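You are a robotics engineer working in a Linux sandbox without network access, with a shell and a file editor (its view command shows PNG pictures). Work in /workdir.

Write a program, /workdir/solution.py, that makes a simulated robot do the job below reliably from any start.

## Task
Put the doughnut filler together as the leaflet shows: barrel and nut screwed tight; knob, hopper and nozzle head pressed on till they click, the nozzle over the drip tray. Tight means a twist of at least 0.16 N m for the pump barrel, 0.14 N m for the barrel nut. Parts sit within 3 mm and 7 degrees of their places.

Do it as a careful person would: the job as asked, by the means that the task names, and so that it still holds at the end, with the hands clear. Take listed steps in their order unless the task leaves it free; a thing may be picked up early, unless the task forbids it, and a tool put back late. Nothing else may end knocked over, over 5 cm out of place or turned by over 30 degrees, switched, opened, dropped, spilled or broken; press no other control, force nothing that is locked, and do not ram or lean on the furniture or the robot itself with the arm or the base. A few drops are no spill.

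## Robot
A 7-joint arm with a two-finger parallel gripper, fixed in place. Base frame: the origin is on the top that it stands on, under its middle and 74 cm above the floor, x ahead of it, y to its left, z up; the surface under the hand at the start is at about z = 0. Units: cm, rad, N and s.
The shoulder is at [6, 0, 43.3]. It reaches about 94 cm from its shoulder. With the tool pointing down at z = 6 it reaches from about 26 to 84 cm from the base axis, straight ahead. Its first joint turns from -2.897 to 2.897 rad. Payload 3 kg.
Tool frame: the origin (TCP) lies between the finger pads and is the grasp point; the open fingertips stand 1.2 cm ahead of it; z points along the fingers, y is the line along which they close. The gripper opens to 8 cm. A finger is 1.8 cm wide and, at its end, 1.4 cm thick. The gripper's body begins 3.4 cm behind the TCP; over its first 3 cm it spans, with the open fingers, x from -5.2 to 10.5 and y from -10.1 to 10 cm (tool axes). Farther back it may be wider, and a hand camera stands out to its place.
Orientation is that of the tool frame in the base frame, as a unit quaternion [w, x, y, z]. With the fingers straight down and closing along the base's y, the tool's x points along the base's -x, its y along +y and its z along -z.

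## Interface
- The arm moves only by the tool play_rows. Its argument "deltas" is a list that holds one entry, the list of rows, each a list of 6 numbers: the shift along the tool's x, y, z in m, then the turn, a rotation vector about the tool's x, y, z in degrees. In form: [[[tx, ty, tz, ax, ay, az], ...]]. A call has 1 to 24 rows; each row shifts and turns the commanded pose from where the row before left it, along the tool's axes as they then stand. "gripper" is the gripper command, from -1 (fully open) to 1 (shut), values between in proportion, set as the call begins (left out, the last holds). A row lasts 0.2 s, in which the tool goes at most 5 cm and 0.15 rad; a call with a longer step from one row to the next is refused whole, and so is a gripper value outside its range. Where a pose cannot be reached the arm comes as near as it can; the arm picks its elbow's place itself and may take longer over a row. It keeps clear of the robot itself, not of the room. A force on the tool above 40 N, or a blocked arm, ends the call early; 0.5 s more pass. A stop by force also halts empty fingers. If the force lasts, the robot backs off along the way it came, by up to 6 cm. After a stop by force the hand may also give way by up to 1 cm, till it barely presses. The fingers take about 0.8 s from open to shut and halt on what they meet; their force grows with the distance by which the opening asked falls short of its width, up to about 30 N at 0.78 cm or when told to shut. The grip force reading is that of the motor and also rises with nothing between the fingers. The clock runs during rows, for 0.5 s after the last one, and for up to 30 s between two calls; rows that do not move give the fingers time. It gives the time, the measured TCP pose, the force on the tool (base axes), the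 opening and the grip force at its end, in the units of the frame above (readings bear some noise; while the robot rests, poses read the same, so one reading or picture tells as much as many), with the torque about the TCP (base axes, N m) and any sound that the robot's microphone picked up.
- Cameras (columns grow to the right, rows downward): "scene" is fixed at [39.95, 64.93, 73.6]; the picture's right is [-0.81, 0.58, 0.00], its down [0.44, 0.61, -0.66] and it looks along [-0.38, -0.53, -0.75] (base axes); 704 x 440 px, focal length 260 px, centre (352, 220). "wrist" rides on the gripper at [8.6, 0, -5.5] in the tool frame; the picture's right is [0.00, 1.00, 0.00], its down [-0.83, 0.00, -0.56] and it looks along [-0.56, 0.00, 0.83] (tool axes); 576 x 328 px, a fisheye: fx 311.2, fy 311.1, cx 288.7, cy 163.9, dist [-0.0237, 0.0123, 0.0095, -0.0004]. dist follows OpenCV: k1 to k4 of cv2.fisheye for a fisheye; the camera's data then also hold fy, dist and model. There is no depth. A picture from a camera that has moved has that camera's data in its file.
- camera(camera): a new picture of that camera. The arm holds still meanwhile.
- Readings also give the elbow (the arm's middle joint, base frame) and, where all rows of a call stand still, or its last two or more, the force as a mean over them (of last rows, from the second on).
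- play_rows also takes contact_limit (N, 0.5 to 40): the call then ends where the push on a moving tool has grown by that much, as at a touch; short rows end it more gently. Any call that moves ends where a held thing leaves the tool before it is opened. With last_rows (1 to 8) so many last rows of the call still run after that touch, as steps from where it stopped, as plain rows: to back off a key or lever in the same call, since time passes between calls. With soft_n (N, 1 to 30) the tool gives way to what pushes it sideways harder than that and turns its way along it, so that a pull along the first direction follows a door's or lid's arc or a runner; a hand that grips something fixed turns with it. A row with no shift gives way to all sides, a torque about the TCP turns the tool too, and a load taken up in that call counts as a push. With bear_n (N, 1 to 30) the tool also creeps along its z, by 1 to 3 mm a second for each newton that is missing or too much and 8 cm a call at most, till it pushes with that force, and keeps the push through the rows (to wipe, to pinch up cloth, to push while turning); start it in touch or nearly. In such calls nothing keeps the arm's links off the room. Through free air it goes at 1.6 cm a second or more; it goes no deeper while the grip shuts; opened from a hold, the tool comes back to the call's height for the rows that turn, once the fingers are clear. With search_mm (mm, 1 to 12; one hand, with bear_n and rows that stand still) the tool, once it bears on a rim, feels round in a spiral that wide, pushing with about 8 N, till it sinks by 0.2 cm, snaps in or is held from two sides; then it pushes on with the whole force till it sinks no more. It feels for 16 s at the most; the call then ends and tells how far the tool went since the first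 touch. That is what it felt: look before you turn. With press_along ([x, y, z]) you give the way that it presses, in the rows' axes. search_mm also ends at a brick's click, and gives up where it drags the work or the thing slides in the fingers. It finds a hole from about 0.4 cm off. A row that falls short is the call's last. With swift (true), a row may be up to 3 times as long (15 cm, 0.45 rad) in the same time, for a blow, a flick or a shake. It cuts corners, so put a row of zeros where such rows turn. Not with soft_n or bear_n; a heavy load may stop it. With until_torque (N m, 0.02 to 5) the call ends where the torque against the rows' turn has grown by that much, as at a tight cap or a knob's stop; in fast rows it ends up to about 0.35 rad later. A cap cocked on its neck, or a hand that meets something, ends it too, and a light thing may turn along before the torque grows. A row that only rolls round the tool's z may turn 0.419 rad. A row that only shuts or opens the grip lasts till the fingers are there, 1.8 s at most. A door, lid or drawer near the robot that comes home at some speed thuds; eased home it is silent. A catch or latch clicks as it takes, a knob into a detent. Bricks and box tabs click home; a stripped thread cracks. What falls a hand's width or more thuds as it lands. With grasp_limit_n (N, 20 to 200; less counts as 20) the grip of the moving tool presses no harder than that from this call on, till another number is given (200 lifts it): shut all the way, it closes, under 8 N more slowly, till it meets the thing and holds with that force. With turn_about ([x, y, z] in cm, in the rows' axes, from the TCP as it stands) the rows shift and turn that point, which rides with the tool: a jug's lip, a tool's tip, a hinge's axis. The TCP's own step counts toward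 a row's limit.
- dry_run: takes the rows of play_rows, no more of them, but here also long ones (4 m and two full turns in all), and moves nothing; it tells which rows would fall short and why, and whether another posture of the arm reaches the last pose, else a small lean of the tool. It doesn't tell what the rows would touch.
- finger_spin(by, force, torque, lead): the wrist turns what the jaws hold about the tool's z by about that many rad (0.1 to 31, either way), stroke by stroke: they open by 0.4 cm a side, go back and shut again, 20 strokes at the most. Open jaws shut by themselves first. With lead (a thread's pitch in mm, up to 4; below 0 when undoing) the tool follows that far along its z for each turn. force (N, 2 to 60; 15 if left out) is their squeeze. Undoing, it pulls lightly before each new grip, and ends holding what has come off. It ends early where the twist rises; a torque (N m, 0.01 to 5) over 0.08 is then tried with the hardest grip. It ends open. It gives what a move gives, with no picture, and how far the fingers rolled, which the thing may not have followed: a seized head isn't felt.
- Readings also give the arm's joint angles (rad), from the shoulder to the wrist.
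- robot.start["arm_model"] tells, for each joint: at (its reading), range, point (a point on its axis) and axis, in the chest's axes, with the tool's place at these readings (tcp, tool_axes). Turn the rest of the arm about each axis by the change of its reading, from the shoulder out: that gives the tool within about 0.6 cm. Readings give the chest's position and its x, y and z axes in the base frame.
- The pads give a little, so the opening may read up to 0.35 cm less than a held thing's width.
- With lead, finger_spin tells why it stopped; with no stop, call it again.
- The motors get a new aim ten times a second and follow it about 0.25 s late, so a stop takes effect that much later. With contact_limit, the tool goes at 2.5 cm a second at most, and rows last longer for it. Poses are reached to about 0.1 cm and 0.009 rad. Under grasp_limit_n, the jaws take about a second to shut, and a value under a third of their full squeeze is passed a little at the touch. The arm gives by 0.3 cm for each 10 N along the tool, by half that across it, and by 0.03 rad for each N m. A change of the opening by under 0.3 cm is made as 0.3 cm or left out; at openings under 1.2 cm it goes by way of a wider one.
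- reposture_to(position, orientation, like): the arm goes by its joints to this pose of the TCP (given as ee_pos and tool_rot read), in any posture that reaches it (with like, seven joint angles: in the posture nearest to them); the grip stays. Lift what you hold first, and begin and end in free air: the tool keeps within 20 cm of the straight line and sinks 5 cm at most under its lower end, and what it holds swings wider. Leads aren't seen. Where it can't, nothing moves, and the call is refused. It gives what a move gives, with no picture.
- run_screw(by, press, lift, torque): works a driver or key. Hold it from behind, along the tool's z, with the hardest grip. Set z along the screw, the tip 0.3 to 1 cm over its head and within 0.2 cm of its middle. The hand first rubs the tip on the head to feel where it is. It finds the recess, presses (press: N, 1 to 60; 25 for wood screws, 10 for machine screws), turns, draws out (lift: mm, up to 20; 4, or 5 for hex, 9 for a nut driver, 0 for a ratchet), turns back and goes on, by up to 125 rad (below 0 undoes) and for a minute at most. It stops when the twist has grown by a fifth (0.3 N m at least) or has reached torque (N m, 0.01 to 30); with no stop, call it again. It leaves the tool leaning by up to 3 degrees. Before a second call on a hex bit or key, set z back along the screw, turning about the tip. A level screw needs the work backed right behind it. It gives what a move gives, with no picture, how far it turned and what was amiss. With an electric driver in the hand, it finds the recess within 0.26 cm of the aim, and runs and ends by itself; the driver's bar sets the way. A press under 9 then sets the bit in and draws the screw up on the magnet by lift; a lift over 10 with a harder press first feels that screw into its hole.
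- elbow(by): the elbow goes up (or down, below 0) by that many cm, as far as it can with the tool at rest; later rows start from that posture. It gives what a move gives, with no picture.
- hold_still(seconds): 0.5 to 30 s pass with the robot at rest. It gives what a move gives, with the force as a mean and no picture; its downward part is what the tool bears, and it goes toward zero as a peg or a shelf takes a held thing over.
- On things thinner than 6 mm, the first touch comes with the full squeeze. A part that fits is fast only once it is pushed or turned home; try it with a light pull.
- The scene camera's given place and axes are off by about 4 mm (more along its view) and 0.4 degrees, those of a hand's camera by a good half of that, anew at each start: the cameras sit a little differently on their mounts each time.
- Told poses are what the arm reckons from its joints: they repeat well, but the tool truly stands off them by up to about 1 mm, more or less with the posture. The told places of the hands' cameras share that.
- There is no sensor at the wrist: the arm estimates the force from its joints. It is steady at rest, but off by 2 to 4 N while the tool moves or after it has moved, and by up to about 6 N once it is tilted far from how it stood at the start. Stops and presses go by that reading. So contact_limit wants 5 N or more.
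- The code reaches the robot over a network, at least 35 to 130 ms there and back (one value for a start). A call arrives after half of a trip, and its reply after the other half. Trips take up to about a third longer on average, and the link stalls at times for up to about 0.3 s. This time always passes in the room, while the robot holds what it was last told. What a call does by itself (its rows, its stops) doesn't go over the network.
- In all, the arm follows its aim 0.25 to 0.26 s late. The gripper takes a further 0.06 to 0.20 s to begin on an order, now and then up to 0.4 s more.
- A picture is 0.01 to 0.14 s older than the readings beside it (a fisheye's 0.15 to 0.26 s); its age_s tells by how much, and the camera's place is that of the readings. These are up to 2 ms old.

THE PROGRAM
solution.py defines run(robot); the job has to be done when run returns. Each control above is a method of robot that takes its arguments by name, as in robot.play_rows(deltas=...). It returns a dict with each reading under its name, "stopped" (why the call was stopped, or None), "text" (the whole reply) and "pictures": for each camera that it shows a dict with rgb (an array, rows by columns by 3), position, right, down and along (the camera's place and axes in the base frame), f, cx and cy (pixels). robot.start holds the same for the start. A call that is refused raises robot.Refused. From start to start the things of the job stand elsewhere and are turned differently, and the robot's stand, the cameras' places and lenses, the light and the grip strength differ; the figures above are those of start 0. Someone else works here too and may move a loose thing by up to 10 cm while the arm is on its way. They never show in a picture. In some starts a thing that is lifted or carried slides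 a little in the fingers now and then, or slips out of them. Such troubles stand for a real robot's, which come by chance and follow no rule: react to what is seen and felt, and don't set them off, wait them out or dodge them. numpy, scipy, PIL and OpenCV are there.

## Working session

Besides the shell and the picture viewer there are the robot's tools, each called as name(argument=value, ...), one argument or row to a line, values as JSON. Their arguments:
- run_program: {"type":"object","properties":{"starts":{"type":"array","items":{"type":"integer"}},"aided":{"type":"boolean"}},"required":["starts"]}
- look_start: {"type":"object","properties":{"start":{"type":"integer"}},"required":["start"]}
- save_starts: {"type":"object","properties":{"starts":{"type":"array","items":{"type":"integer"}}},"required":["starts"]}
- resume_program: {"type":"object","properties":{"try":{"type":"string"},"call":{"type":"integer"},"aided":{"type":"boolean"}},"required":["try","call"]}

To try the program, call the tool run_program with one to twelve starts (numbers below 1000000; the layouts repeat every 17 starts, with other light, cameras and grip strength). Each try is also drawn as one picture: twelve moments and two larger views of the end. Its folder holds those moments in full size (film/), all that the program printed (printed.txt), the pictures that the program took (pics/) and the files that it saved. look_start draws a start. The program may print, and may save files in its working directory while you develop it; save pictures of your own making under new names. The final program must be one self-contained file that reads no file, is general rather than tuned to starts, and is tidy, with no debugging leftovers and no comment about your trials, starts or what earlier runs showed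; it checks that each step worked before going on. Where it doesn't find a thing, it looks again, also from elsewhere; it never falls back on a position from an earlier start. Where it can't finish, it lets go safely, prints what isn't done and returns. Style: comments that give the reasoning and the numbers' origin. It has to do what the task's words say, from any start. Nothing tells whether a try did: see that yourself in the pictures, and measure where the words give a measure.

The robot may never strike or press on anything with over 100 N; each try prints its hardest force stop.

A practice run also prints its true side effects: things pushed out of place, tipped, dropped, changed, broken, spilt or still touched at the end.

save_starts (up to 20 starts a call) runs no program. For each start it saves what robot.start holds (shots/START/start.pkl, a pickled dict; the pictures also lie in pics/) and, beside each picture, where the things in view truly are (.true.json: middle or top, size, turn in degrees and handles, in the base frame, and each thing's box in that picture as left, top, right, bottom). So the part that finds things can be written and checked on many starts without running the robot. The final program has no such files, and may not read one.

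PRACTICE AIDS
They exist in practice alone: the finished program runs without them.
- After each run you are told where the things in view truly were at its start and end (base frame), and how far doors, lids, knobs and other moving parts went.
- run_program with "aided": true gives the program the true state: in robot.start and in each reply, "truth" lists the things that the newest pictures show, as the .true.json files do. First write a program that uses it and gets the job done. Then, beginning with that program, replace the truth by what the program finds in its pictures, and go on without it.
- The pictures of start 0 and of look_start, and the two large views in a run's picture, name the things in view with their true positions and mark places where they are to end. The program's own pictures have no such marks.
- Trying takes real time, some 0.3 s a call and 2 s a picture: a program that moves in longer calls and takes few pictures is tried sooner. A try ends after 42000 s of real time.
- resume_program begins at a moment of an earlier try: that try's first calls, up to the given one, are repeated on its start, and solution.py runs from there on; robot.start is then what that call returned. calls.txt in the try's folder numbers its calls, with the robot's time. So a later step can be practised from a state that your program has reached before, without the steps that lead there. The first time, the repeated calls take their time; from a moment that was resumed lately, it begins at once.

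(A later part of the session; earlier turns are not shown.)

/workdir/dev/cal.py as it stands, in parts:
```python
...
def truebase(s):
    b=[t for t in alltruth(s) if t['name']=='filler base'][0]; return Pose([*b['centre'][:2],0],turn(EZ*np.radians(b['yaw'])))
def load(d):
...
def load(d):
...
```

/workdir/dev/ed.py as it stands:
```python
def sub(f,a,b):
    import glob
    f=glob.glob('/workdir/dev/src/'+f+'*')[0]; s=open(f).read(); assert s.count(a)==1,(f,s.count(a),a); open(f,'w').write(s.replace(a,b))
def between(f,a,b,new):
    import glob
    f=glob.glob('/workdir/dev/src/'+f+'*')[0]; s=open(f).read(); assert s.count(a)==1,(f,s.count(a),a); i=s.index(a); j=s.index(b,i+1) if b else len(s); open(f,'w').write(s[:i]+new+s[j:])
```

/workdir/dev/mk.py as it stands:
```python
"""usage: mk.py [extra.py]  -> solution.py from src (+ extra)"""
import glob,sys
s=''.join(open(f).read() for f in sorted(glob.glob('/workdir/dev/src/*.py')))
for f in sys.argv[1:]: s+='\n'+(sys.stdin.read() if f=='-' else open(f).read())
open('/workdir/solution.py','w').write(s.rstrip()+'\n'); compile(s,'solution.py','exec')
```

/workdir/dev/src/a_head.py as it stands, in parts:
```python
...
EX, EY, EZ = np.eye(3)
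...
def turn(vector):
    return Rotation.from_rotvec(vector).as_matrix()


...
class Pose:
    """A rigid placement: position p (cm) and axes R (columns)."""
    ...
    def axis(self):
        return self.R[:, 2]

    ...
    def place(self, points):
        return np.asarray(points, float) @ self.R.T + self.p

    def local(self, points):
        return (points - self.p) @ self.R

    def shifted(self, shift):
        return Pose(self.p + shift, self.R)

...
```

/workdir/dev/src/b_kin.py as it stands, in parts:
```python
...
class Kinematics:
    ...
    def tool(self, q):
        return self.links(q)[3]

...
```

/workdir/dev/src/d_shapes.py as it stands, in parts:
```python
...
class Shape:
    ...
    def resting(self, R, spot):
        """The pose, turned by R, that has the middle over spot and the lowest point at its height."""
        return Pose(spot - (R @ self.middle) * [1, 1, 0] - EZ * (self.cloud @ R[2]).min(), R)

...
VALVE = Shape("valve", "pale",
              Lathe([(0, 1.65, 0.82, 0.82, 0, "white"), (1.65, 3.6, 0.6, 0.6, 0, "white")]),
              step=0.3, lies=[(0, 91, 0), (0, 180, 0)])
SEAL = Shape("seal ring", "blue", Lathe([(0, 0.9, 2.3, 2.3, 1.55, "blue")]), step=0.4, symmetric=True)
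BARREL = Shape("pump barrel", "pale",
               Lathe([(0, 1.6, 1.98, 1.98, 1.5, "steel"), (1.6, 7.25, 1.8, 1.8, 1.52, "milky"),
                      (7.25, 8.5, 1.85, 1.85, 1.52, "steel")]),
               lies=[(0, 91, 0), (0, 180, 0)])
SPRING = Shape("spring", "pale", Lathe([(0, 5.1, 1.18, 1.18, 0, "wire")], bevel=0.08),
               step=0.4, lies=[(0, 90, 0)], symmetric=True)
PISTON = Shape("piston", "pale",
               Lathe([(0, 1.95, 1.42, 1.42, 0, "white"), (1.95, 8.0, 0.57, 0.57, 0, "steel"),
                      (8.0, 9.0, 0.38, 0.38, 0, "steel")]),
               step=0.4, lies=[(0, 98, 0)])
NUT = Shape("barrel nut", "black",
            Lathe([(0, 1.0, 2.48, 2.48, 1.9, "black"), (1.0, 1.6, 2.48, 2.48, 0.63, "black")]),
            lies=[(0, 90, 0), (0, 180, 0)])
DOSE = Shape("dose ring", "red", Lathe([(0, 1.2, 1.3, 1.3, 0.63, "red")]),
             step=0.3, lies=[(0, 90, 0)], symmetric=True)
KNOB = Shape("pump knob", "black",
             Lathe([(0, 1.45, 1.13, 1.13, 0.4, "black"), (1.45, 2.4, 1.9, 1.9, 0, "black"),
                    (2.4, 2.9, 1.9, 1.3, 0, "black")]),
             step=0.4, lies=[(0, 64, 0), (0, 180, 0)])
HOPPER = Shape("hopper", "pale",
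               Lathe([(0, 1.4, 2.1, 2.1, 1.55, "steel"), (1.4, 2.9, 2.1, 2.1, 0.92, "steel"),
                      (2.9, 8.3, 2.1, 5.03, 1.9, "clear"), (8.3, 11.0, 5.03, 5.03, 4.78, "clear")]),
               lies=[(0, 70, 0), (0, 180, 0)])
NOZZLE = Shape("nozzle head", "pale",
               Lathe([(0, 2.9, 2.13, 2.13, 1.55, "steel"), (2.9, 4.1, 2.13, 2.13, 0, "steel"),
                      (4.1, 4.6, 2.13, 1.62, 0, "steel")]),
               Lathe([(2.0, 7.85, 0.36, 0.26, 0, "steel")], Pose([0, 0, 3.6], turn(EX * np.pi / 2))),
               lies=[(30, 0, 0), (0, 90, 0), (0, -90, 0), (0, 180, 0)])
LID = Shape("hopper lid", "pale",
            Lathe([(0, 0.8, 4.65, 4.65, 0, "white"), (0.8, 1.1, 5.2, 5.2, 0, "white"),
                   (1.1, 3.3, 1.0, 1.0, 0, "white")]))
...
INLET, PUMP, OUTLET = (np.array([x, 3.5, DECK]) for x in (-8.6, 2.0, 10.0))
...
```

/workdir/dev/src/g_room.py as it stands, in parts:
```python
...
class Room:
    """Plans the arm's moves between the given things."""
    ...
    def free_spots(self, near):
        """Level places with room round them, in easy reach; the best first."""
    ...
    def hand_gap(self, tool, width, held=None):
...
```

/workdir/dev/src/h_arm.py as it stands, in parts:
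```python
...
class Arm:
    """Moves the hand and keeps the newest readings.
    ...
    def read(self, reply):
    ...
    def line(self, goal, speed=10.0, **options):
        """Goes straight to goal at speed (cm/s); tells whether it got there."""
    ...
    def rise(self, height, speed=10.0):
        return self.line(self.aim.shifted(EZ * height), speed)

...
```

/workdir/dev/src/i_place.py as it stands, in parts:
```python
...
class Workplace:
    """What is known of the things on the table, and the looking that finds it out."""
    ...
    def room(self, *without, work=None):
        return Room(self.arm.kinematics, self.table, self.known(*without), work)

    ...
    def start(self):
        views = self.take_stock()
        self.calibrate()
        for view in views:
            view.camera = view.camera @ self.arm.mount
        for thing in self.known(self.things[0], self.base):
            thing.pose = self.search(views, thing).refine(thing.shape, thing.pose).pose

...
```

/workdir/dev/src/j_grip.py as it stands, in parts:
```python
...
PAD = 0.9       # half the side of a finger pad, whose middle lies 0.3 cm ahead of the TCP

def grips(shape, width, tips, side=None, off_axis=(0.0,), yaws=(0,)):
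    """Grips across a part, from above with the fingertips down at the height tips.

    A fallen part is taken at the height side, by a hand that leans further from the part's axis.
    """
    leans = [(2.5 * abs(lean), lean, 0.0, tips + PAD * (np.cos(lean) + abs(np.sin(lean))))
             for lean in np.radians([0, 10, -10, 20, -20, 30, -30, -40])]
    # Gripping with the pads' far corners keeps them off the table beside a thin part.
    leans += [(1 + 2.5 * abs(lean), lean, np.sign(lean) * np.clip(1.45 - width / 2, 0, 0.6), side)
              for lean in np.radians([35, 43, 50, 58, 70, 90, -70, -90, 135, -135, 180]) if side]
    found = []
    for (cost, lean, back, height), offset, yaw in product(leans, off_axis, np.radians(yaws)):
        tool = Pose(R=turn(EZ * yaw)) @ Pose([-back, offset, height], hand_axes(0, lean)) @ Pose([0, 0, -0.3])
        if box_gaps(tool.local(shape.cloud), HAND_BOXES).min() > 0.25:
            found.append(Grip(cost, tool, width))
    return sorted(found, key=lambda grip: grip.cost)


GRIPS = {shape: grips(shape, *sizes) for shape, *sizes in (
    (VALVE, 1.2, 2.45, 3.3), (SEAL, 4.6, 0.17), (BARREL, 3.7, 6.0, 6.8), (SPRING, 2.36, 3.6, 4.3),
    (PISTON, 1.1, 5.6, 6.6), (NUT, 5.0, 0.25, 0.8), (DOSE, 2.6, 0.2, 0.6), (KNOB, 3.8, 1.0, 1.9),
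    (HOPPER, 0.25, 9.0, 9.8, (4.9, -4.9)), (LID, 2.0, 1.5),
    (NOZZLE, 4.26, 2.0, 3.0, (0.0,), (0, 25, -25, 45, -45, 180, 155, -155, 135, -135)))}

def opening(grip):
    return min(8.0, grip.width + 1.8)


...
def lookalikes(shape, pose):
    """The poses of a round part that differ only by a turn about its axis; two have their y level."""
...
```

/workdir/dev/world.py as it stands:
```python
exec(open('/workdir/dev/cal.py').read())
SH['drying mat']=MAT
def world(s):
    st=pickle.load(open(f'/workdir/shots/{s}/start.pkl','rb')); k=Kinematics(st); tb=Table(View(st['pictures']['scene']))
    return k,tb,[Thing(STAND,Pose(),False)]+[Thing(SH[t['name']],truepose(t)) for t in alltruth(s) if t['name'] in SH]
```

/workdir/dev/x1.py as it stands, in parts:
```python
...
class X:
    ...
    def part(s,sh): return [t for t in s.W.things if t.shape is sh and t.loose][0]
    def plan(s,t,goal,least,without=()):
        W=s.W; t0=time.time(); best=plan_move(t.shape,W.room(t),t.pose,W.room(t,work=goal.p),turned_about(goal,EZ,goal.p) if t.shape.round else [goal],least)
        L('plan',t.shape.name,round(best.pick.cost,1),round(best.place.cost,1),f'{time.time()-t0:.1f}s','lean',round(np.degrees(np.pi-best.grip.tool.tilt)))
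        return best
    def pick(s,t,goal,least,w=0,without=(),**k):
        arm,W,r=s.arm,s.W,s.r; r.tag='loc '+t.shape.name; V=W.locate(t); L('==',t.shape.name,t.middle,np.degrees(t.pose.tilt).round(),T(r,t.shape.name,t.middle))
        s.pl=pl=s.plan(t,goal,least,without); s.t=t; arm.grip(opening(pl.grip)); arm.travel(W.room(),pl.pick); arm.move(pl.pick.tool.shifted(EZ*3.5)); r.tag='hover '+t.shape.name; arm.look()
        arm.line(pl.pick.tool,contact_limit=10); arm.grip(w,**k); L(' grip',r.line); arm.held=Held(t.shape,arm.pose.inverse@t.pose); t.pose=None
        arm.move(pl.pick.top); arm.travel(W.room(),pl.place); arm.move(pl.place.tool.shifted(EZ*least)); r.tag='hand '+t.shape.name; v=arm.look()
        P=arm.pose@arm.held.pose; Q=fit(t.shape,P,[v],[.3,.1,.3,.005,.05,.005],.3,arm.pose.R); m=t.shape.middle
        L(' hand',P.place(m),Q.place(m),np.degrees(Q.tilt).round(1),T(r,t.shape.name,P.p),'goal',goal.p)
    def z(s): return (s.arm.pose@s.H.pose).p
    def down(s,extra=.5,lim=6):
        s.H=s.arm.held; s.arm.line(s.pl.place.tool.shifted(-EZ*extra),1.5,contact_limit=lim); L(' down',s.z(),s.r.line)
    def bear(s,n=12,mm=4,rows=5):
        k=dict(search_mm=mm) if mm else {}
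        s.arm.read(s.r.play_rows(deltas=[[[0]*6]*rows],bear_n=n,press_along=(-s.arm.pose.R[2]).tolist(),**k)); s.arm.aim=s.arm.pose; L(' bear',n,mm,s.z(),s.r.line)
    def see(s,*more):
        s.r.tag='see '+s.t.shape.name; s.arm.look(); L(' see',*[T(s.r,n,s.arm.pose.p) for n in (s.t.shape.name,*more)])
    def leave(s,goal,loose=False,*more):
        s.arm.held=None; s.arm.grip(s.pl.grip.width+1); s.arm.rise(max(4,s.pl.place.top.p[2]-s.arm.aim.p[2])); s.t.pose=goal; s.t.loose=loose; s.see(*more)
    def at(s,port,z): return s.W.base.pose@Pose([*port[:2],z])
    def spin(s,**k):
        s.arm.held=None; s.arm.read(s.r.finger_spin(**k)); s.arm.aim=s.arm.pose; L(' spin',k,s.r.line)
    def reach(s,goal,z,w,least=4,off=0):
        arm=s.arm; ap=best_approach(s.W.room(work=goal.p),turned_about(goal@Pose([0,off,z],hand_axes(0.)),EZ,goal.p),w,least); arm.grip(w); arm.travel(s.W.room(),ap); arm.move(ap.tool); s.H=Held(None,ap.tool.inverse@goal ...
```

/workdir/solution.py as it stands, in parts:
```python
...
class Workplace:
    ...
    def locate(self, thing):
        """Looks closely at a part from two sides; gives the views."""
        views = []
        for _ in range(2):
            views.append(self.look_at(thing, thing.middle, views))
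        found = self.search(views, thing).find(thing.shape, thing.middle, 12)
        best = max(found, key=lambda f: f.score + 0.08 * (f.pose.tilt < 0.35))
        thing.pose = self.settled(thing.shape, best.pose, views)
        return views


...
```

```bash
cd /workdir && python3 - <<'E'
exec(open('/workdir/dev/world.py').read())
k,tb,th=world(2); b=[t for t in th if t.shape is BARREL][0]; room=Room(k,tb,[t for t in th if t is not b]); B=truebase(2)
print(B.local(b.pose.p),B.local(b.pose.place([0,0,8.5])))
for sh in GRIPS: print(sh.name,sorted({round(np.degrees(np.arctan2(g.tool.axis[0],-g.tool.axis[2]))) for g in GRIPS[sh] if abs(g.tool.R[1,1]-1)<1e-6}))
for g in GRIPS[BARREL]:
    for p in lookalikes(BARREL,b.pose)[::12]:
        t=p@g.tool
        if t.axis[2]<-.3: print(round(180-np.degrees(g.tool.tilt)),t.p,t.axis,t.R[:,0],room.hand_gap(t,5.5))
E
```

```text
[-6.217 15.832  2.066] [ 1.769 12.926  1.918]
valve [-135, -90, -70, -40, -30, -20, -10, 0, 10, 20, 30, 35, 43, 50, 58, 70, 90, 135, 180]
seal ring [-40, -30, -20, -10, 0, 10, 20, 30]
pump barrel [-90, -70, -40, -30, -20, -10, 0, 10, 20, 30, 35, 43, 50, 58, 70, 90]
spring [-135, -90, -70, -40, -30, -20, -10, 0, 10, 20, 30, 35, 43, 50, 58, 70, 90, 135]
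piston [-90, -70, -40, -30, -20, -10, 0, 10, 20, 30, 35, 43, 50, 58, 70, 90, 135]
barrel nut [-135, -90, -70, -40, -30, -20, -10, 0, 10, 20, 30, 35, 43, 50, 58, 70, 90, 135, 180]
dose ring [-135, -90, -70, -40, -30, -20, -10, 0, 10, 20, 30, 35, 43, 50, 58, 70, 90, 135, 180]
pump knob [-135, -90, -70, -40, -30, -20, -10, 0, 10, 20, 30, 35, 43, 50, 58, 70, 90, 135, 180]
hopper [-40, -30, -20, -10, 0, 10, 20, 30, 35, 43]
hopper lid [-40, -30, -20, -10, 0, 10, 20, 30]
nozzle head [-135, -90, -70, -40, -30, -20, -10, 0, 10, 20, 30, 35, 43, 50, 58, 70, 90, 135, 180]
20 [45.789 12.598  2.039] [-0.501  0.802 -0.326] [-0.173  0.276  0.946] -37.99800391705216
20 [45.789 12.598  2.039] [-0.501  0.802 -0.326] [ 0.173 -0.276 -0.946] -69.8095777670894
30 [45.818 12.551  2.086] [-0.463  0.742 -0.485] [-0.257  0.411  0.875] -30.382852508181678
30 [45.818 12.551  2.086] [-0.463  0.742 -0.485] [ 0.257 -0.411 -0.875] -53.99976936246806
40 [45.823 12.543  2.128] [-0.412  0.659 -0.629] [ 0.333 -0.534 -0.777] -36.00840578801554
35 [45.583 12.927  2.115] [-0.439  0.703 -0.559] [-0.296  0.474  0.829] -26.495317147290177
43 [45.569 12.949  2.148] [-0.394  0.63  -0.669] [-0.355  0.567  0.743] -20.489891793106867
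50 [45.555 12.971  2.174] [-0.348  0.556 -0.755] [-0.4    0.64   0.656] -15.410595882681537
58 [45.538 12.999  2.199] [-0.289  0.462 -0.839] [-0.444  0.711  0.545] -9.907717481993963
70 [45.508 13.047  2.228] [-0.19   0.304 -0.934] [-0.495  0.792  0.358] -2.480811289087433
70 [45.508 13.047  2.228] [-0.19   0.304 -0.934] [ 0.495 -0.792 -0.358] -2.480811289087371
90 [45.454 13.133  2.248] [-0.009  0.015 -1.   ] [-0.53   0.848  0.017] 0.6121923050772091
90 [45.454 13.133  2.248] [-0.009  0.015 -1.   ] [ 0.53  -0.848 -0.017] 0.6121923050772162
```

```bash
cd /workdir && python3 - <<'E'
exec(open('/workdir/dev/ed.py').read())
between('j_','def grips(','    found = []','''def grips(shape, width, tips, sides=(), off_axis=(0.0,), yaws=(0,)):
    """Grips across a part, from above with the fingertips down at the height tips.

    A fallen part is taken at one of the heights sides, by a hand that leans further from its axis.
    """
    leans = [(2.5 * abs(lean), lean, 0.0, tips + PAD * (np.cos(lean) + abs(np.sin(lean))))
             for lean in np.radians([0, 10, -10, 20, -20, 30, -30, -40])]
    # Gripping with the pads' far corners keeps them off the table beside a thin part.
    leans += [(1 + 2.5 * abs(lean) + back + rank, lean, np.sign(lean) * back, height)
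              for lean in np.radians([35, 43, 50, 58, 70, 90, -70, -90, 110, -110, 135, -135, 180])
              for rank, height in enumerate(sides) for back in (0.0, 0.6)]
''')
between('j_','    (VALVE, 1.2','def opening','''    (VALVE, 1.2, 2.45, [3.3]), (SEAL, 4.6, 0.17), (BARREL, 3.7, 6.0, [6.8, 3.5]), (SPRING, 2.36, 3.6, [4.3]),
    (PISTON, 1.1, 5.6, [6.6]), (NUT, 5.0, 0.25, [0.8]), (DOSE, 2.6, 0.2, [0.6]), (KNOB, 3.8, 1.0, [1.9]),
    (HOPPER, 0.25, 9.0, [9.8], [4.9, -4.9]), (LID, 2.0, 1.5),
    (NOZZLE, 4.26, 2.0, [3.0], [0.0], [0, 25, -25, 45, -45, 180, 155, -155, 135, -135]))}


''')
s=open('/workdir/dev/x1.py').read()
s=s.replace("if t.shape.round else [goal],least)\n","if t.shape.round else [goal],least)\n").replace("L('plan',","L('plan',goal.p,")
s=s.replace("P=arm.pose@arm.held.pose; Q=","P=arm.pose@arm.held.pose; s.H=arm.held; Q=")
open('/workdir/dev/x1.py','w').write(s)
E
cat > dev/x2.py <<'E'
def first(r):
    x=X(r); arm=x.arm
    global L; L0=L; L=lambda *a:0
    for port in (INLET,OUTLET):
        g=x.at(port,5.2); x.pick(x.part(VALVE),g,3); x.down()
        if x.z()[2]>5.6: x.bear()
        x.leave(g)
    L=L0
    for port,w in ((INLET,4.3),(OUTLET,4.2)):
        g=x.at(port,5.2); x.pick(x.part(SEAL),g,4.5,w); x.down(); x.leave(g)
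        x.reach(g,5,3.4); arm.line(arm.aim.shifted(-EZ*3.3),1.5,contact_limit=8); L('press',r.line); x.see()
        arm.line(arm.aim.shifted(-EZ*2.3),1.5,contact_limit=25); L('press',r.line); x.see(); arm.rise(6); x.see()
    return x
E
python3 dev/mk.py dev/dbg.py dev/x1.py dev/x2.py - <<'E'
def job(r):
    x=first(r); arm=x.arm; b=x.part(BARREL)
    spot=next(x.W.room(b).free_spots(b.middle))
    g=BARREL.resting(BARREL.rests[1],spot); x.pick(b,g,2); x.down(); x.leave(x.pl.place.tool@x.H.pose,True)
    g=Pose(spot); x.pick(b,g,2); x.down(); x.leave(g,True)
    g=x.at(PUMP,5.2); x.pick(x.part(BARREL),g,2.2); x.down(); x.bear(); x.see()
    for i in range(2): x.spin(by=12,force=20,torque=.25,lead=2); x.see('filler base')
    x.leave(g)
    g=x.at(PUMP,10.5); x.pick(x.part(SPRING),g,4); x.down(0); x.leave(x.at(PUMP,6.6))
    g=x.at(PUMP,11.7); x.pick(x.part(PISTON),g,2.8); x.down(1); x.see('spring'); x.bear(8); x.see('spring'); x.leave(g,False,'spring')
E
```

```text
(no output)
```

run_program(
  starts=[2],
  aided=true,
)

```text
start 2: the program ran to its end; ended at 500 s after 252 calls; force stops 0; side effects: none; picture: runs/014_start2/film.png
truly, at the start (base frame, cm): filler base middle [37.0, 2.6, 3.7], turned -38.0 degrees; valve middle [43.4, 28.6, 1.8], turned -175.0 degrees; seal ring middle [24.1, 21.0, 1.0], turned 142.0 degrees; valve middle [43.0, -24.1, 2.3], turned 74.0 degrees; seal ring middle [30.3, 25.2, 1.0], turned -141.0 degrees; hopper lid middle [65.6, -30.4, 2.2], turned 74.0 degrees; spring middle [22.9, -11.4, 2.6], turned -10.0 degrees; piston middle [32.6, -17.2, 4.5], turned -104.0 degrees; dose ring middle [58.6, -21.4, 1.1], turned -83.0 degrees; hopper middle [21.9, 35.3, 6.0], turned 56.0 degrees; nozzle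 head middle [-5.8, 29.8, 2.3], turned -161.0 degrees; pump barrel middle [44.1, 15.3, 2.0], turned -58.0 degrees; barrel nut middle [54.1, -11.5, 1.3], turned -16.0 degrees; pump knob middle [11.3, 29.7, 2.0], turned 66.0 degrees; leaflet middle [73.5, 3.7, 13.3], turned -44.0 degrees; drying mat middle [58.2, -20.9, 0.3], turned -30.0 degrees
truly, at the end (base frame, cm): filler base middle [37.0, 2.5, 3.7], turned -38.0 degrees; valve middle [46.8, -0.7, 7.0], turned -97.0 degrees; seal ring middle [32.2, 10.6, 5.7], turned 180.0 degrees; valve middle [32.2, 10.7, 7.0], turned 126.0 degrees; seal ring middle [46.9, -0.7, 5.7], turned 31.0 degrees; hopper lid middle [65.6, -30.4, 2.2], turned 74.0 degrees; spring middle [40.4, 4.4, 9.0], turned -2.0 degrees; piston middle [40.5, 4.2, 16.0], turned -75.0 degrees; dose ring middle [58.6, -21.4, 1.1], turned -83.0 degrees; hopper middle [21.9, 35.3, 6.0], turned 56.0 degrees; nozzle head middle [-5.8, 29.8, 2.3], turned -161.0 degrees; pump barrel middle [40.5, 4.2, 9.5], turned -87.0 degrees; barrel nut middle [54.1, -11.5, 1.3], turned -16.0 degrees; pump knob middle [11.4, 29.7, 2.0], turned 66.0 degrees; leaflet middle [73.5, 3.7, 13.3], turned -44.0 degrees; drying mat middle [58.2, -20.9, 0.3], turned -30.0 degrees
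```

```bash
cd /workdir && ./lg 400 | grep -v '^ hand'
```

```text
base [36.89  2.64 -0.  ] -37.5 [-0.08  0.3   0.27] [-0.5  -2.46 -0.37]
== seal ring [24.08 20.93  0.95] 0.0 T[24.1, 21.0, 1.0] tilt0 yaw142.0 size[4.6, 4.6, 0.9]
plan [32.19 10.65  5.2 ] seal ring 1.1 0.1 0.6s lean 30
 grip t141.9 p[24.22, 20.88, 2.15] F[1.4, -1.0, -2.1] Mz0.0 w4.32/1  
 down [32.24 10.63  7.23] t149.4 p[32.38, 10.68, 8.88] F[1.5, -1.9, -1.5] Mz-0.16 w4.51/8 stopped in row 10: touch 
 see T[32.2, 10.6, 7.3] tilt10 yaw180.0 size[4.6, 4.6, 0.9]
press t161.8 p[32.13, 10.64, 8.85] F[0.7, 0.0, -1.1] Mz0.06 w3.42/0 stopped in row 7: touch 
 see T[32.2, 10.6, 7.1] tilt0 yaw180.0 size[4.6, 4.6, 0.9]
press t164.3 p[32.19, 10.63, 7.35] F[1.7, -1.3, -0.8] Mz0.21 w3.42/0 stopped in row 8: touch 
 see T[32.2, 10.7, 5.6] tilt0 yaw180.0 size[4.6, 4.6, 0.9]
 see T[32.2, 10.7, 5.7] tilt0 yaw180.0 size[4.6, 4.6, 0.9]
== seal ring [30.4  25.34  0.95] 0.0 T[30.3, 25.2, 1.0] tilt0 yaw-141.0 size[4.6, 4.6, 0.9]
plan [46.95 -0.67  5.2 ] seal ring 0.3 0.1 0.1s lean 0
 grip t181.9 p[30.39, 25.3, 1.84] F[0.4, -0.8, -1.9] Mz-0.05 w4.26/1  
 down [46.91 -0.76  7.26] t190.9 p[46.92, -0.72, 8.6] F[0.2, -0.4, -2.9] Mz-0.02 w4.48/13 stopped in row 11: touch 
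 see T[46.9, -0.7, 7.4] tilt7 yaw31.0 size[4.6, 4.6, 0.9]
press t199.7 p[46.96, -0.65, 9.07] F[1.5, -1.4, -1.9] Mz0.15 w3.39/0 stopped in row 6: touch 
 see T[46.9, -0.7, 7.4] tilt0 yaw31.0 size[4.6, 4.6, 0.9]
press t201.9 p[46.98, -0.63, 7.34] F[-0.3, 0.2, 14.1] Mz0.09 w3.46/1  
 see T[46.9, -0.7, 5.6] tilt0 yaw31.0 size[4.6, 4.6, 0.9]
 see T[46.9, -0.7, 5.7] tilt0 yaw31.0 size[4.6, 4.6, 0.9]
== pump barrel [43.99 15.23  1.98] 90.0 T[44.1, 15.3, 2.0] tilt91 yaw-58.0
plan [39.75 24.    1.99] pump barrel 0.9 0.0 0.2s lean 90
 grip t217.6 p[45.29, 13.1, 2.83] F[1.4, -2.3, -1.6] Mz0.09 w3.71/37  
 down [39.74 24.    2.13] t225.9 p[46.28, 25.72, 2.85] F[1.2, 0.2, -1.5] Mz0.02 w3.71/37 stopped in row 9: touch 
 see T[43.9, 24.9, 2.0] tilt91 yaw-69.0
== pump barrel [43.9  24.83  2.05] 90.0 T[43.9, 24.9, 2.0] tilt91 yaw-69.0
plan [44. 24.  0.] pump barrel 0.5 0.2 0.2s lean 70
 grip t245.4 p[46.42, 25.44, 2.3] F[0.3, -1.4, -2.8] Mz0.1 w3.65/37  
 down [44.02 23.94  0.06] t258.0 p[43.93, 24.19, 6.91] F[2.5, -0.2, -0.5] Mz-0.14 w3.65/36 stopped in row 9: touch 
 see T[44.0, 23.9, 4.3] tilt0 yaw114.0
== pump barrel [43.96 23.93  4.25] 0.0 T[44.0, 23.9, 4.3] tilt0 yaw114.0
plan [40.6  4.2  5.2] pump barrel 0.0 0.0 0.4s lean 10
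 grip t283.8 p[43.95, 23.84, 7.36] F[1.2, 0.4, -1.7] Mz0.04 w3.78/37  
 down [40.61  4.17  5.85] t293.9 p[40.64, 4.23, 13.21] F[2.5, -0.2, -4.3] Mz0.13 w3.78/37 stopped in row 7: touch 
 bear 12 4 [40.55  4.19  5.84] t310.9 p[40.63, 4.22, 13.2] F[5.3, 7.5, -2.2] Mz0.19 w3.78/37  {'the tool went since the first touch': [-0.01, 0.0, -0.01]}
 see T[40.5, 4.2, 10.1] tilt0 yaw-92.0
 spin {'by': 12, 'force': 20, 'torque': 0.25, 'lead': 2} t371.0 p[40.56, 4.23, 12.98] F[0.9, -0.7, -3.1] Mz0.05 w5.76/0  {'fingers rolled': 12.008, 'strokes': 6}
 see T[40.5, 4.2, 9.7] tilt0 yaw-72.0 T[37.0, 2.5, 3.7] tilt0 yaw-38.0
 spin {'by': 12, 'force': 20, 'torque': 0.25, 'lead': 2} t416.3 p[40.57, 4.21, 13.16] F[0.9, -1.5, -2.3] Mz0.03 w5.76/0 the twist at the wrist rose to the torque asked for {'fingers rolled': 5.794, 'strokes': 6}
 see T[40.5, 4.2, 9.5] tilt0 yaw-87.0 T[37.0, 2.5, 3.7] tilt0 yaw-38.0
 see T[40.5, 4.2, 9.5] tilt0 yaw-87.0
== spring [ 22.88 -11.5    2.55] 0.0 T[22.9, -11.4, 2.6] tilt0 yaw-10.0 size[2.5, 2.3, 5.1]
plan [40.6  4.2 10.5] spring 1.6 0.0 0.4s lean 10
 grip t435.4 p[22.91, -11.5, 4.98] F[0.3, -0.7, -2.6] Mz0.11 w2.37/38  
 down [40.57  4.21 10.46] t452.5 p[40.62, 4.21, 15.44] F[1.0, 0.5, -1.4] Mz0.13 w2.37/37  
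 see T[40.5, 4.3, 9.0] tilt0 yaw-3.0 size[2.5, 2.3, 5.1]
== piston [ 32.64 -17.25   4.5 ] 0.0 T[32.6, -17.2, 4.5] tilt0 yaw-104.0
plan [40.6  4.2 11.7] piston 0.0 0.0 0.7s lean 20
 grip t470.2 p[32.76, -17.27, 7.04] F[-0.4, -1.2, -1.4] Mz-0.13 w1.22/37  
 down [40.6   4.15 11.52] t479.3 p[40.71, 4.17, 18.56] F[0.8, 0.2, -0.4] Mz0.02 w1.22/38 stopped in row 12: touch 
 see T[40.6, 4.2, 16.0] tilt0 yaw-82.0 T[40.5, 4.3, 9.0] tilt0 yaw-3.0 size[2.5, 2.3, 5.1]
 bear 8 4 [40.26  4.16 11.44] t496.5 p[40.37, 4.26, 18.48] F[-0.8, -0.4, 7.0] Mz0.0 w1.18/37  {'the tool went since the first touch': [-0.34, 0.08, -0.07]}
 see T[40.4, 4.2, 16.1] tilt3 yaw-75.0 T[40.5, 4.4, 9.0] tilt0 yaw-2.0 size[2.5, 2.3, 5.1]
 see T[40.5, 4.2, 16.0] tilt0 yaw-75.0 T[40.4, 4.4, 9.0] tilt0 yaw-2.0 size[2.5, 2.3, 5.1]
247 499.6 s camera
```

```bash
cd /workdir && python3 - <<'E'
import pickle,zlib,base64
exec(open('/workdir/dev/world.py').read())
st=pickle.load(open('shots/2/start.pkl','rb')); k,tb,th=world(2)
D=(st,[(t.shape.name,t.pose.p,t.pose.R) for t in th])
open('dev/x3.py','w').write('import zlib,base64\nD=pickle.loads(zlib.decompress(base64.b64decode('+repr(base64.b64encode(zlib.compress(pickle.dumps(D))))+''')))
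def resumed(r):
    r.start={**D[0],**{k:v for k,v in r.start.items() if k!='pictures'}}
    x=X.__new__(X); x.r=r; x.arm=Arm(r); x.W=W=Workplace(x.arm); x.arm.mount=Pose([-.08,.3,.27],turn([-.0005,-.00246,-.00037]))
    for n,p,R in D[1][1:]: [t for t in W.things if t.shape.name==n and not t.pose][0].pose=Pose(p,R)
    W.things[4].pose=Pose([16.2,24.2,0],turn(EZ*np.radians(-46)))
    W.base.pose=Pose([36.86,2.64,0],turn(EZ*np.radians(-37.5)))
    for sh,port,z in ((VALVE,INLET,5.2),(VALVE,OUTLET,5.2),(SEAL,INLET,5.2),(SEAL,OUTLET,5.2),(BARREL,PUMP,5.2),(SPRING,PUMP,6.45),(PISTON,PUMP,11.5)):
        t=x.part(sh); t.pose=x.at(port,z); t.loose=False
    return x
''')
E
python3 dev/mk.py dev/dbg.py dev/x1.py dev/x3.py - <<'E'
def job(r):
    x=resumed(r); arm=x.arm
    for sh in (NUT,DOSE,KNOB): GRIPS[sh]=GRIPS[sh][:1]
    g=x.at(PUMP,12.7); x.pick(x.part(NUT),g,8.3); x.down(); x.see('piston')
    for i in range(3): arm.line(arm.aim.shifted(-EZ*.7),1.5,contact_limit=15); L(x.z(),r.line); x.see('piston')
    x.down(0,15); x.see('piston')
    for i in range(2):
        x.spin(by=25,force=20,torque=.25,lead=2.3); x.see('piston','pump barrel')
        if arm.stopped: break
    x.leave(g,False,'piston')
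    g=x.at(PUMP,17.6); x.pick(x.part(DOSE),g,3.6); x.down(0); x.see('piston'); x.leave(x.at(PUMP,14.3))
    g=x.at(PUMP,19.5); x.pick(x.part(KNOB),g,1.7); x.down(); x.see('piston')
    for i in range(5): arm.line(arm.aim.shifted(-EZ*1),1.5,contact_limit=20); L(x.z(),r.line); x.see('piston')
    arm.rise(19.5-x.z()[2]); x.leave(g,False,'piston')
    g=x.at(INLET,6.1); x.pick(x.part(HOPPER),g,3.6); x.down(); x.see(); x.down(.8,28); x.see(); x.leave(g)
    g=x.at(OUTLET,6.1); x.pick(x.part(NOZZLE),g,3.6); x.down(); x.see(); x.down(.8,28); x.see(); x.leave(g)
    g=x.at(INLET,16.3); x.pick(x.part(LID),g,1.6); x.down(); x.see(); x.leave(g,False,'hopper')
E
```

```text
(no output)
```

resume_program(
  try="014_start2",
  call=246,
  aided=true,
)

```text
start 2: the program crashed; ended at 504 s after 5 calls; force stops 0; side effects: none; picture: runs/015_start2/film.png
truly, at the start (base frame, cm): filler base middle [37.0, 2.6, 3.7], turned -38.0 degrees; valve middle [43.4, 28.6, 1.8], turned -175.0 degrees; seal ring middle [24.1, 21.0, 1.0], turned 142.0 degrees; valve middle [43.0, -24.1, 2.3], turned 74.0 degrees; seal ring middle [30.3, 25.2, 1.0], turned -141.0 degrees; hopper lid middle [65.6, -30.4, 2.2], turned 74.0 degrees; spring middle [22.9, -11.4, 2.6], turned -10.0 degrees; piston middle [32.6, -17.2, 4.5], turned -104.0 degrees; dose ring middle [58.6, -21.4, 1.1], turned -83.0 degrees; hopper middle [21.9, 35.3, 6.0], turned 56.0 degrees; nozzle head middle [-5.8, 29.8, 2.3], turned -161.0 degrees; pump barrel middle [44.1, 15.3, 2.0], turned -58.0 degrees; barrel nut middle [54.1, -11.5, 1.3], turned -16.0 degrees; pump knob middle [11.3, 29.7, 2.0], turned 66.0 degrees; leaflet middle [73.5, 3.7, 13.3], turned -44.0 degrees; drying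 mat middle [58.2, -20.9, 0.3], turned -30.0 degrees
truly, at the end (base frame, cm): filler base middle [37.0, 2.5, 3.7], turned -38.0 degrees; valve middle [46.8, -0.7, 7.0], turned -97.0 degrees; seal ring middle [32.2, 10.7, 5.7], turned 180.0 degrees; valve middle [32.2, 10.7, 7.0], turned 126.0 degrees; seal ring middle [46.9, -0.7, 5.7], turned 31.0 degrees; hopper lid middle [65.6, -30.4, 2.2], turned 74.0 degrees; spring middle [40.7, 4.2, 9.0], turned -2.0 degrees; piston middle [40.6, 4.2, 16.0], turned -70.0 degrees; dose ring middle [58.6, -21.4, 1.1], turned -83.0 degrees; hopper middle [21.9, 35.3, 6.0], turned 56.0 degrees; nozzle head middle [-5.8, 29.8, 2.3], turned -161.0 degrees; pump barrel middle [40.5, 4.2, 9.5], turned -77.0 degrees; barrel nut middle [54.1, -11.5, 1.3], turned -16.0 degrees; pump knob middle [11.4, 29.7, 2.0], turned 66.0 degrees; drying mat middle [58.2, -20.9, 0.3], turned -30.0 degrees; leaflet middle [73.5, 3.7, 13.3], turned -44.0 degrees
Traceback (most recent call last):
  File "solution.py", line 1247, in run
    try: job(SPY)
         ~~~^^^^^
  File "solution.py", line 1303, in job
    g=x.at(PUMP,12.7); x.pick(x.part(NUT),g,8.3); x.down(); x.see('piston')
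                       ~~~~~~^^^^^^^^^^^^^^^^^^^
  File "solution.py", line 1267, in pick
    s.pl=pl=s.plan(t,goal,least,without); s.t=t; arm.grip(opening(pl.grip)); arm.travel(W.room(),pl.pick); arm.move(pl.pick.tool.shifted(EZ*3.5)); r.tag='hover '+t.shape.name; arm.look()
            ~~~~~~^^^^^^^^^^^^^^^^^^^^^^
  File "solution.py", line 1263, in plan
    L('plan',goal.p,t.shape.name,round(best.pick.cost,1),round(best.place.cost,1),f'{time.time()-t0:.1f}s','lean',round(np.degrees(np.pi-best.grip.tool.tilt)))
                                       ^^^^^^^^^^^^^^
AttributeError: 'NoneType' object has no attribute 'cost'
```

```bash
cd /workdir && ./lg 300
```

```text
== barrel nut [ 66.4  -12.82   1.81] 158.0 T[54.1, -11.5, 1.3] tilt0 yaw-16.0
251 503.8 s camera
```

```bash
cd /workdir && sed -i 's/find(thing.shape, thing.middle, 12)/find(thing.shape, thing.middle, 2)+[self.search(views, thing).refine(thing.shape,thing.pose)]/; s/f.score + 0.08 \* (f.pose.tilt/f.score + 0.5 * (f.pose.tilt/' solution.py
```

```text
(no output)
```

resume_program(
  try="014_start2",
  call=246,
  aided=true,
)

```text
start 2: the program crashed; ended at 677 s after 114 calls; force stops 0; side effects: none; picture: runs/016_start2/film.png
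truly, at the start (base frame, cm): filler base middle [37.0, 2.6, 3.7], turned -38.0 degrees; valve middle [43.4, 28.6, 1.8], turned -175.0 degrees; seal ring middle [24.1, 21.0, 1.0], turned 142.0 degrees; valve middle [43.0, -24.1, 2.3], turned 74.0 degrees; seal ring middle [30.3, 25.2, 1.0], turned -141.0 degrees; hopper lid middle [65.6, -30.4, 2.2], turned 74.0 degrees; spring middle [22.9, -11.4, 2.6], turned -10.0 degrees; piston middle [32.6, -17.2, 4.5], turned -104.0 degrees; dose ring middle [58.6, -21.4, 1.1], turned -83.0 degrees; hopper middle [21.9, 35.3, 6.0], turned 56.0 degrees; nozzle head middle [-5.8, 29.8, 2.3], turned -161.0 degrees; pump barrel middle [44.1, 15.3, 2.0], turned -58.0 degrees; barrel nut middle [54.1, -11.5, 1.3], turned -16.0 degrees; pump knob middle [11.3, 29.7, 2.0], turned 66.0 degrees; leaflet middle [73.5, 3.7, 13.3], turned -44.0 degrees; drying mat middle [58.2, -20.9, 0.3], turned -30.0 degrees
truly, at the end (base frame, cm): filler base middle [37.0, 2.5, 3.7], turned -38.0 degrees; valve middle [46.8, -0.7, 7.0], turned -97.0 degrees; seal ring middle [32.2, 10.7, 5.7], turned 180.0 degrees; seal ring middle [46.9, -0.7, 5.7], turned 31.0 degrees; hopper lid middle [65.6, -30.4, 2.2], turned 74.0 degrees; spring middle [40.7, 4.2, 9.0], turned -2.0 degrees; piston middle [40.5, 4.3, 16.0], turned -70.0 degrees; hopper middle [32.2, 10.8, 11.6], turned -38.0 degrees; nozzle head middle [-5.8, 29.8, 2.3], turned -161.0 degrees; pump barrel middle [40.5, 4.2, 9.5], turned -77.0 degrees; drying mat middle [16.2, 24.2, 0.3], turned -45.0 degrees
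Traceback (most recent call last):
  File "solution.py", line 1247, in run
    try: job(SPY)
         ~~~^^^^^
  File "solution.py", line 1315, in job
    g=x.at(OUTLET,6.1); x.pick(x.part(NOZZLE),g,3.6); x.down(); x.see(); x.down(.8,28); x.see(); x.leave(g)
                        ~~~~~~^^^^^^^^^^^^^^^^^^^^^^
  File "solution.py", line 1267, in pick
    s.pl=pl=s.plan(t,goal,least,without); s.t=t; arm.grip(opening(pl.grip)); arm.travel(W.room(),pl.pick); arm.move(pl.pick.tool.shifted(EZ*3.5)); r.tag='hover '+t.shape.name; arm.look()
            ~~~~~~^^^^^^^^^^^^^^^^^^^^^^
  File "solution.py", line 1263, in plan
    L('plan',goal.p,t.shape.name,round(best.pick.cost,1),round(best.place.cost,1),f'{time.time()-t0:.1f}s','lean',round(np.degrees(np.pi-best.grip.tool.tilt)))
                                       ^^^^^^^^^^^^^^
AttributeError: 'NoneType' object has no attribute 'cost'
```

```bash
cd /workdir && ./lg 300
```

```text
== barrel nut [ 54.11 -11.5    1.3 ] 0.0 T[54.1, -11.5, 1.3] tilt0 yaw-16.0
plan [40.58  4.2  12.7 ] barrel nut 0.0 0.8 0.1s lean 0
 grip t515.0 p[54.09, -11.51, 1.97] F[0.3, -1.3, -2.1] Mz0.11 w4.93/37  
 hand [40.58  4.15 21.81] [40.6   4.04 21.89] 1.8 T[40.5, 4.1, 21.8] tilt0 yaw-61.0 goal [40.58  4.2  12.7 ]
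 down [40.61  4.15 15.64] t526.3 p[40.59, 4.16, 17.11] F[0.3, -1.8, 0.0] Mz0.17 w4.9/36 stopped in row 21: touch 
 see T[40.6, 4.1, 16.4] tilt0 yaw-61.0 T[40.6, 4.2, 16.0] tilt0 yaw-70.0
[40.68  4.16 15.63] t527.7 p[40.66, 4.17, 17.1] F[1.1, -0.8, -1.5] Mz0.0 w4.9/36 stopped in row 3: touch 
 see T[40.6, 4.1, 16.4] tilt0 yaw-61.0 T[40.6, 4.2, 16.0] tilt0 yaw-71.0
[40.6   4.18 15.63] t529.1 p[40.58, 4.19, 17.1] F[1.8, -2.0, -0.6] Mz0.16 w4.9/36 stopped in row 3: touch 
 see T[40.6, 4.2, 16.4] tilt0 yaw-61.0 T[40.6, 4.2, 16.0] tilt0 yaw-70.0
[40.7   4.18 15.63] t530.7 p[40.67, 4.19, 17.1] F[1.6, -1.4, -0.7] Mz-0.1 w4.9/36 stopped in row 3: touch 
 see T[40.6, 4.2, 16.4] tilt0 yaw-61.0 T[40.6, 4.2, 16.0] tilt0 yaw-71.0
 down [40.63  4.16 15.61] t532.0 p[40.61, 4.17, 17.08] F[2.9, -0.5, -0.1] Mz0.11 w4.9/36 stopped in row 4: touch 
 see T[40.6, 4.2, 16.4] tilt0 yaw-61.0 T[40.6, 4.2, 16.0] tilt0 yaw-71.0
 spin {'by': 25, 'force': 20, 'torque': 0.25, 'lead': 2.3} t554.5 p[40.51, 4.17, 17.11] F[0.2, -1.1, -2.5] Mz0.16 w1.22/15 the grip shut on nothing {'fingers rolled': 0.524, 'strokes': 1}
 see T[40.5, 4.2, 14.1] tilt0 yaw-91.0 T[40.5, 4.2, 16.0] tilt0 yaw-70.0 T[40.5, 4.2, 9.5] tilt0 yaw-77.0
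 see T[40.5, 4.2, 14.1] tilt0 yaw-91.0 T[40.5, 4.2, 16.0] tilt0 yaw-70.0
== dose ring [ 58.17 -21.04   1.1 ] 0.0 T[58.6, -21.4, 1.1] tilt0 yaw-83.0
plan [40.58  4.2  17.6 ] dose ring 0.0 0.8 0.1s lean 0
 grip t577.7 p[58.13, -21.05, 1.92] F[0.4, -0.8, -1.3] Mz0.19 w2.46/37  
 hand [40.58  4.25 21.76] [40.68  3.95 21.88] 0.6 T[40.6, 4.1, 21.8] tilt0 yaw-47.0 goal [40.58  4.2  17.6 ]
 down [40.58  4.26 17.58] t587.8 p[40.56, 4.22, 19.0] F[-0.1, 0.2, -0.9] Mz0.14 w2.46/37  
 see T[40.6, 4.1, 18.2] tilt0 yaw-47.0 T[40.5, 4.2, 16.0] tilt1 yaw-70.0
 see T[40.5, 4.3, 15.5] tilt0 yaw-47.0
== pump knob [11.3  29.7   1.95] 0.0 T[11.4, 29.7, 2.0] tilt0 yaw66.0
plan [40.58  4.2  19.5 ] pump knob 2.3 0.8 0.1s lean 0
 grip t615.3 p[11.28, 29.7, 2.71] F[-0.5, -1.4, -2.2] Mz0.06 w3.68/36  
 hand [40.57  4.25 22.68] [40.44  4.46 22.95] 0.8 T[40.5, 4.3, 22.7] tilt0 yaw112.0 goal [40.58  4.2  19.5 ]
 down [40.62  4.2  19.65] t628.5 p[40.61, 4.2, 21.86] F[0.5, -1.3, -1.8] Mz0.07 w3.68/37 stopped in row 8: touch 
 see T[40.5, 4.3, 21.1] tilt0 yaw112.0 T[40.5, 4.2, 16.0] tilt0 yaw-70.0
[40.61  4.22 19.51] t630.1 p[40.61, 4.21, 21.72] F[-0.2, -0.6, 0.3] Mz-0.03 w3.68/37 stopped in row 4: touch {'heard': 'snap'}
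 see T[40.6, 4.3, 21.0] tilt0 yaw112.0 T[40.6, 4.3, 16.0] tilt0 yaw-70.0
[40.63  4.23 19.51] t631.6 p[40.63, 4.22, 21.72] F[-0.1, -0.8, 0.7] Mz0.12 w3.68/37 stopped in row 4: touch 
 see T[40.6, 4.3, 21.0] tilt0 yaw112.0 T[40.6, 4.3, 16.0] tilt0 yaw-70.0
[40.64  4.23 19.52] t633.1 p[40.64, 4.22, 21.73] F[0.2, -0.8, -1.8] Mz0.05 w3.68/38 stopped in row 4: touch 
 see T[40.6, 4.3, 21.0] tilt0 yaw112.0 T[40.6, 4.3, 16.0] tilt0 yaw-70.0
[40.65  4.23 19.51] t634.6 p[40.65, 4.22, 21.72] F[0.4, -0.4, 0.8] Mz0.07 w3.68/36 stopped in row 4: touch 
 see T[40.6, 4.3, 21.0] tilt0 yaw112.0 T[40.6, 4.3, 16.0] tilt0 yaw-70.0
[40.63  4.22 19.52] t636.1 p[40.63, 4.21, 21.73] F[0.5, -0.4, -1.8] Mz0.0 w3.68/37 stopped in row 4: touch 
 see T[40.6, 4.3, 21.0] tilt0 yaw112.0 T[40.6, 4.3, 16.0] tilt0 yaw-70.0
 see T[40.5, 4.3, 21.0] tilt0 yaw112.0 T[40.5, 4.3, 16.0] tilt0 yaw-70.0
== hopper [21.9 35.3  6. ] 0.0 T[21.9, 35.3, 6.0] tilt0 yaw56.0
plan [32.17 10.65  6.1 ] hopper 0.0 0.2 1.2s lean 20
 grip t659.2 p[17.29, 36.95, 10.94] F[2.1, -0.8, 0.6] Mz-0.05 w0.38/37  
 hand [32.27 10.63 15.15] [32.41 10.79 15.25] 1.7 T[32.3, 10.8, 15.1] tilt2 yaw-38.0 goal [32.17 10.65  6.1 ]
 down [32.22 10.56  6.3 ] t667.6 p[34.08, 15.12, 16.73] F[-0.9, -1.8, -2.1] Mz-0.08 w0.35/37 stopped in row 13: touch 
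 see T[32.1, 10.7, 11.8] tilt0 yaw-38.0
 down [32.47 10.73  6.06] t669.0 p[34.37, 15.32, 16.46] F[-1.7, 3.9, 18.7] Mz-0.1 w0.38/37  
 see T[32.3, 10.8, 11.7] tilt2 yaw-39.0
 see T[32.2, 10.8, 11.6] tilt0 yaw-38.0
== nozzle head [-4.88 27.08  2.3 ] 0.0 T[-5.8, 29.8, 2.3] tilt0 yaw-161.0
360 677.0 s camera
```

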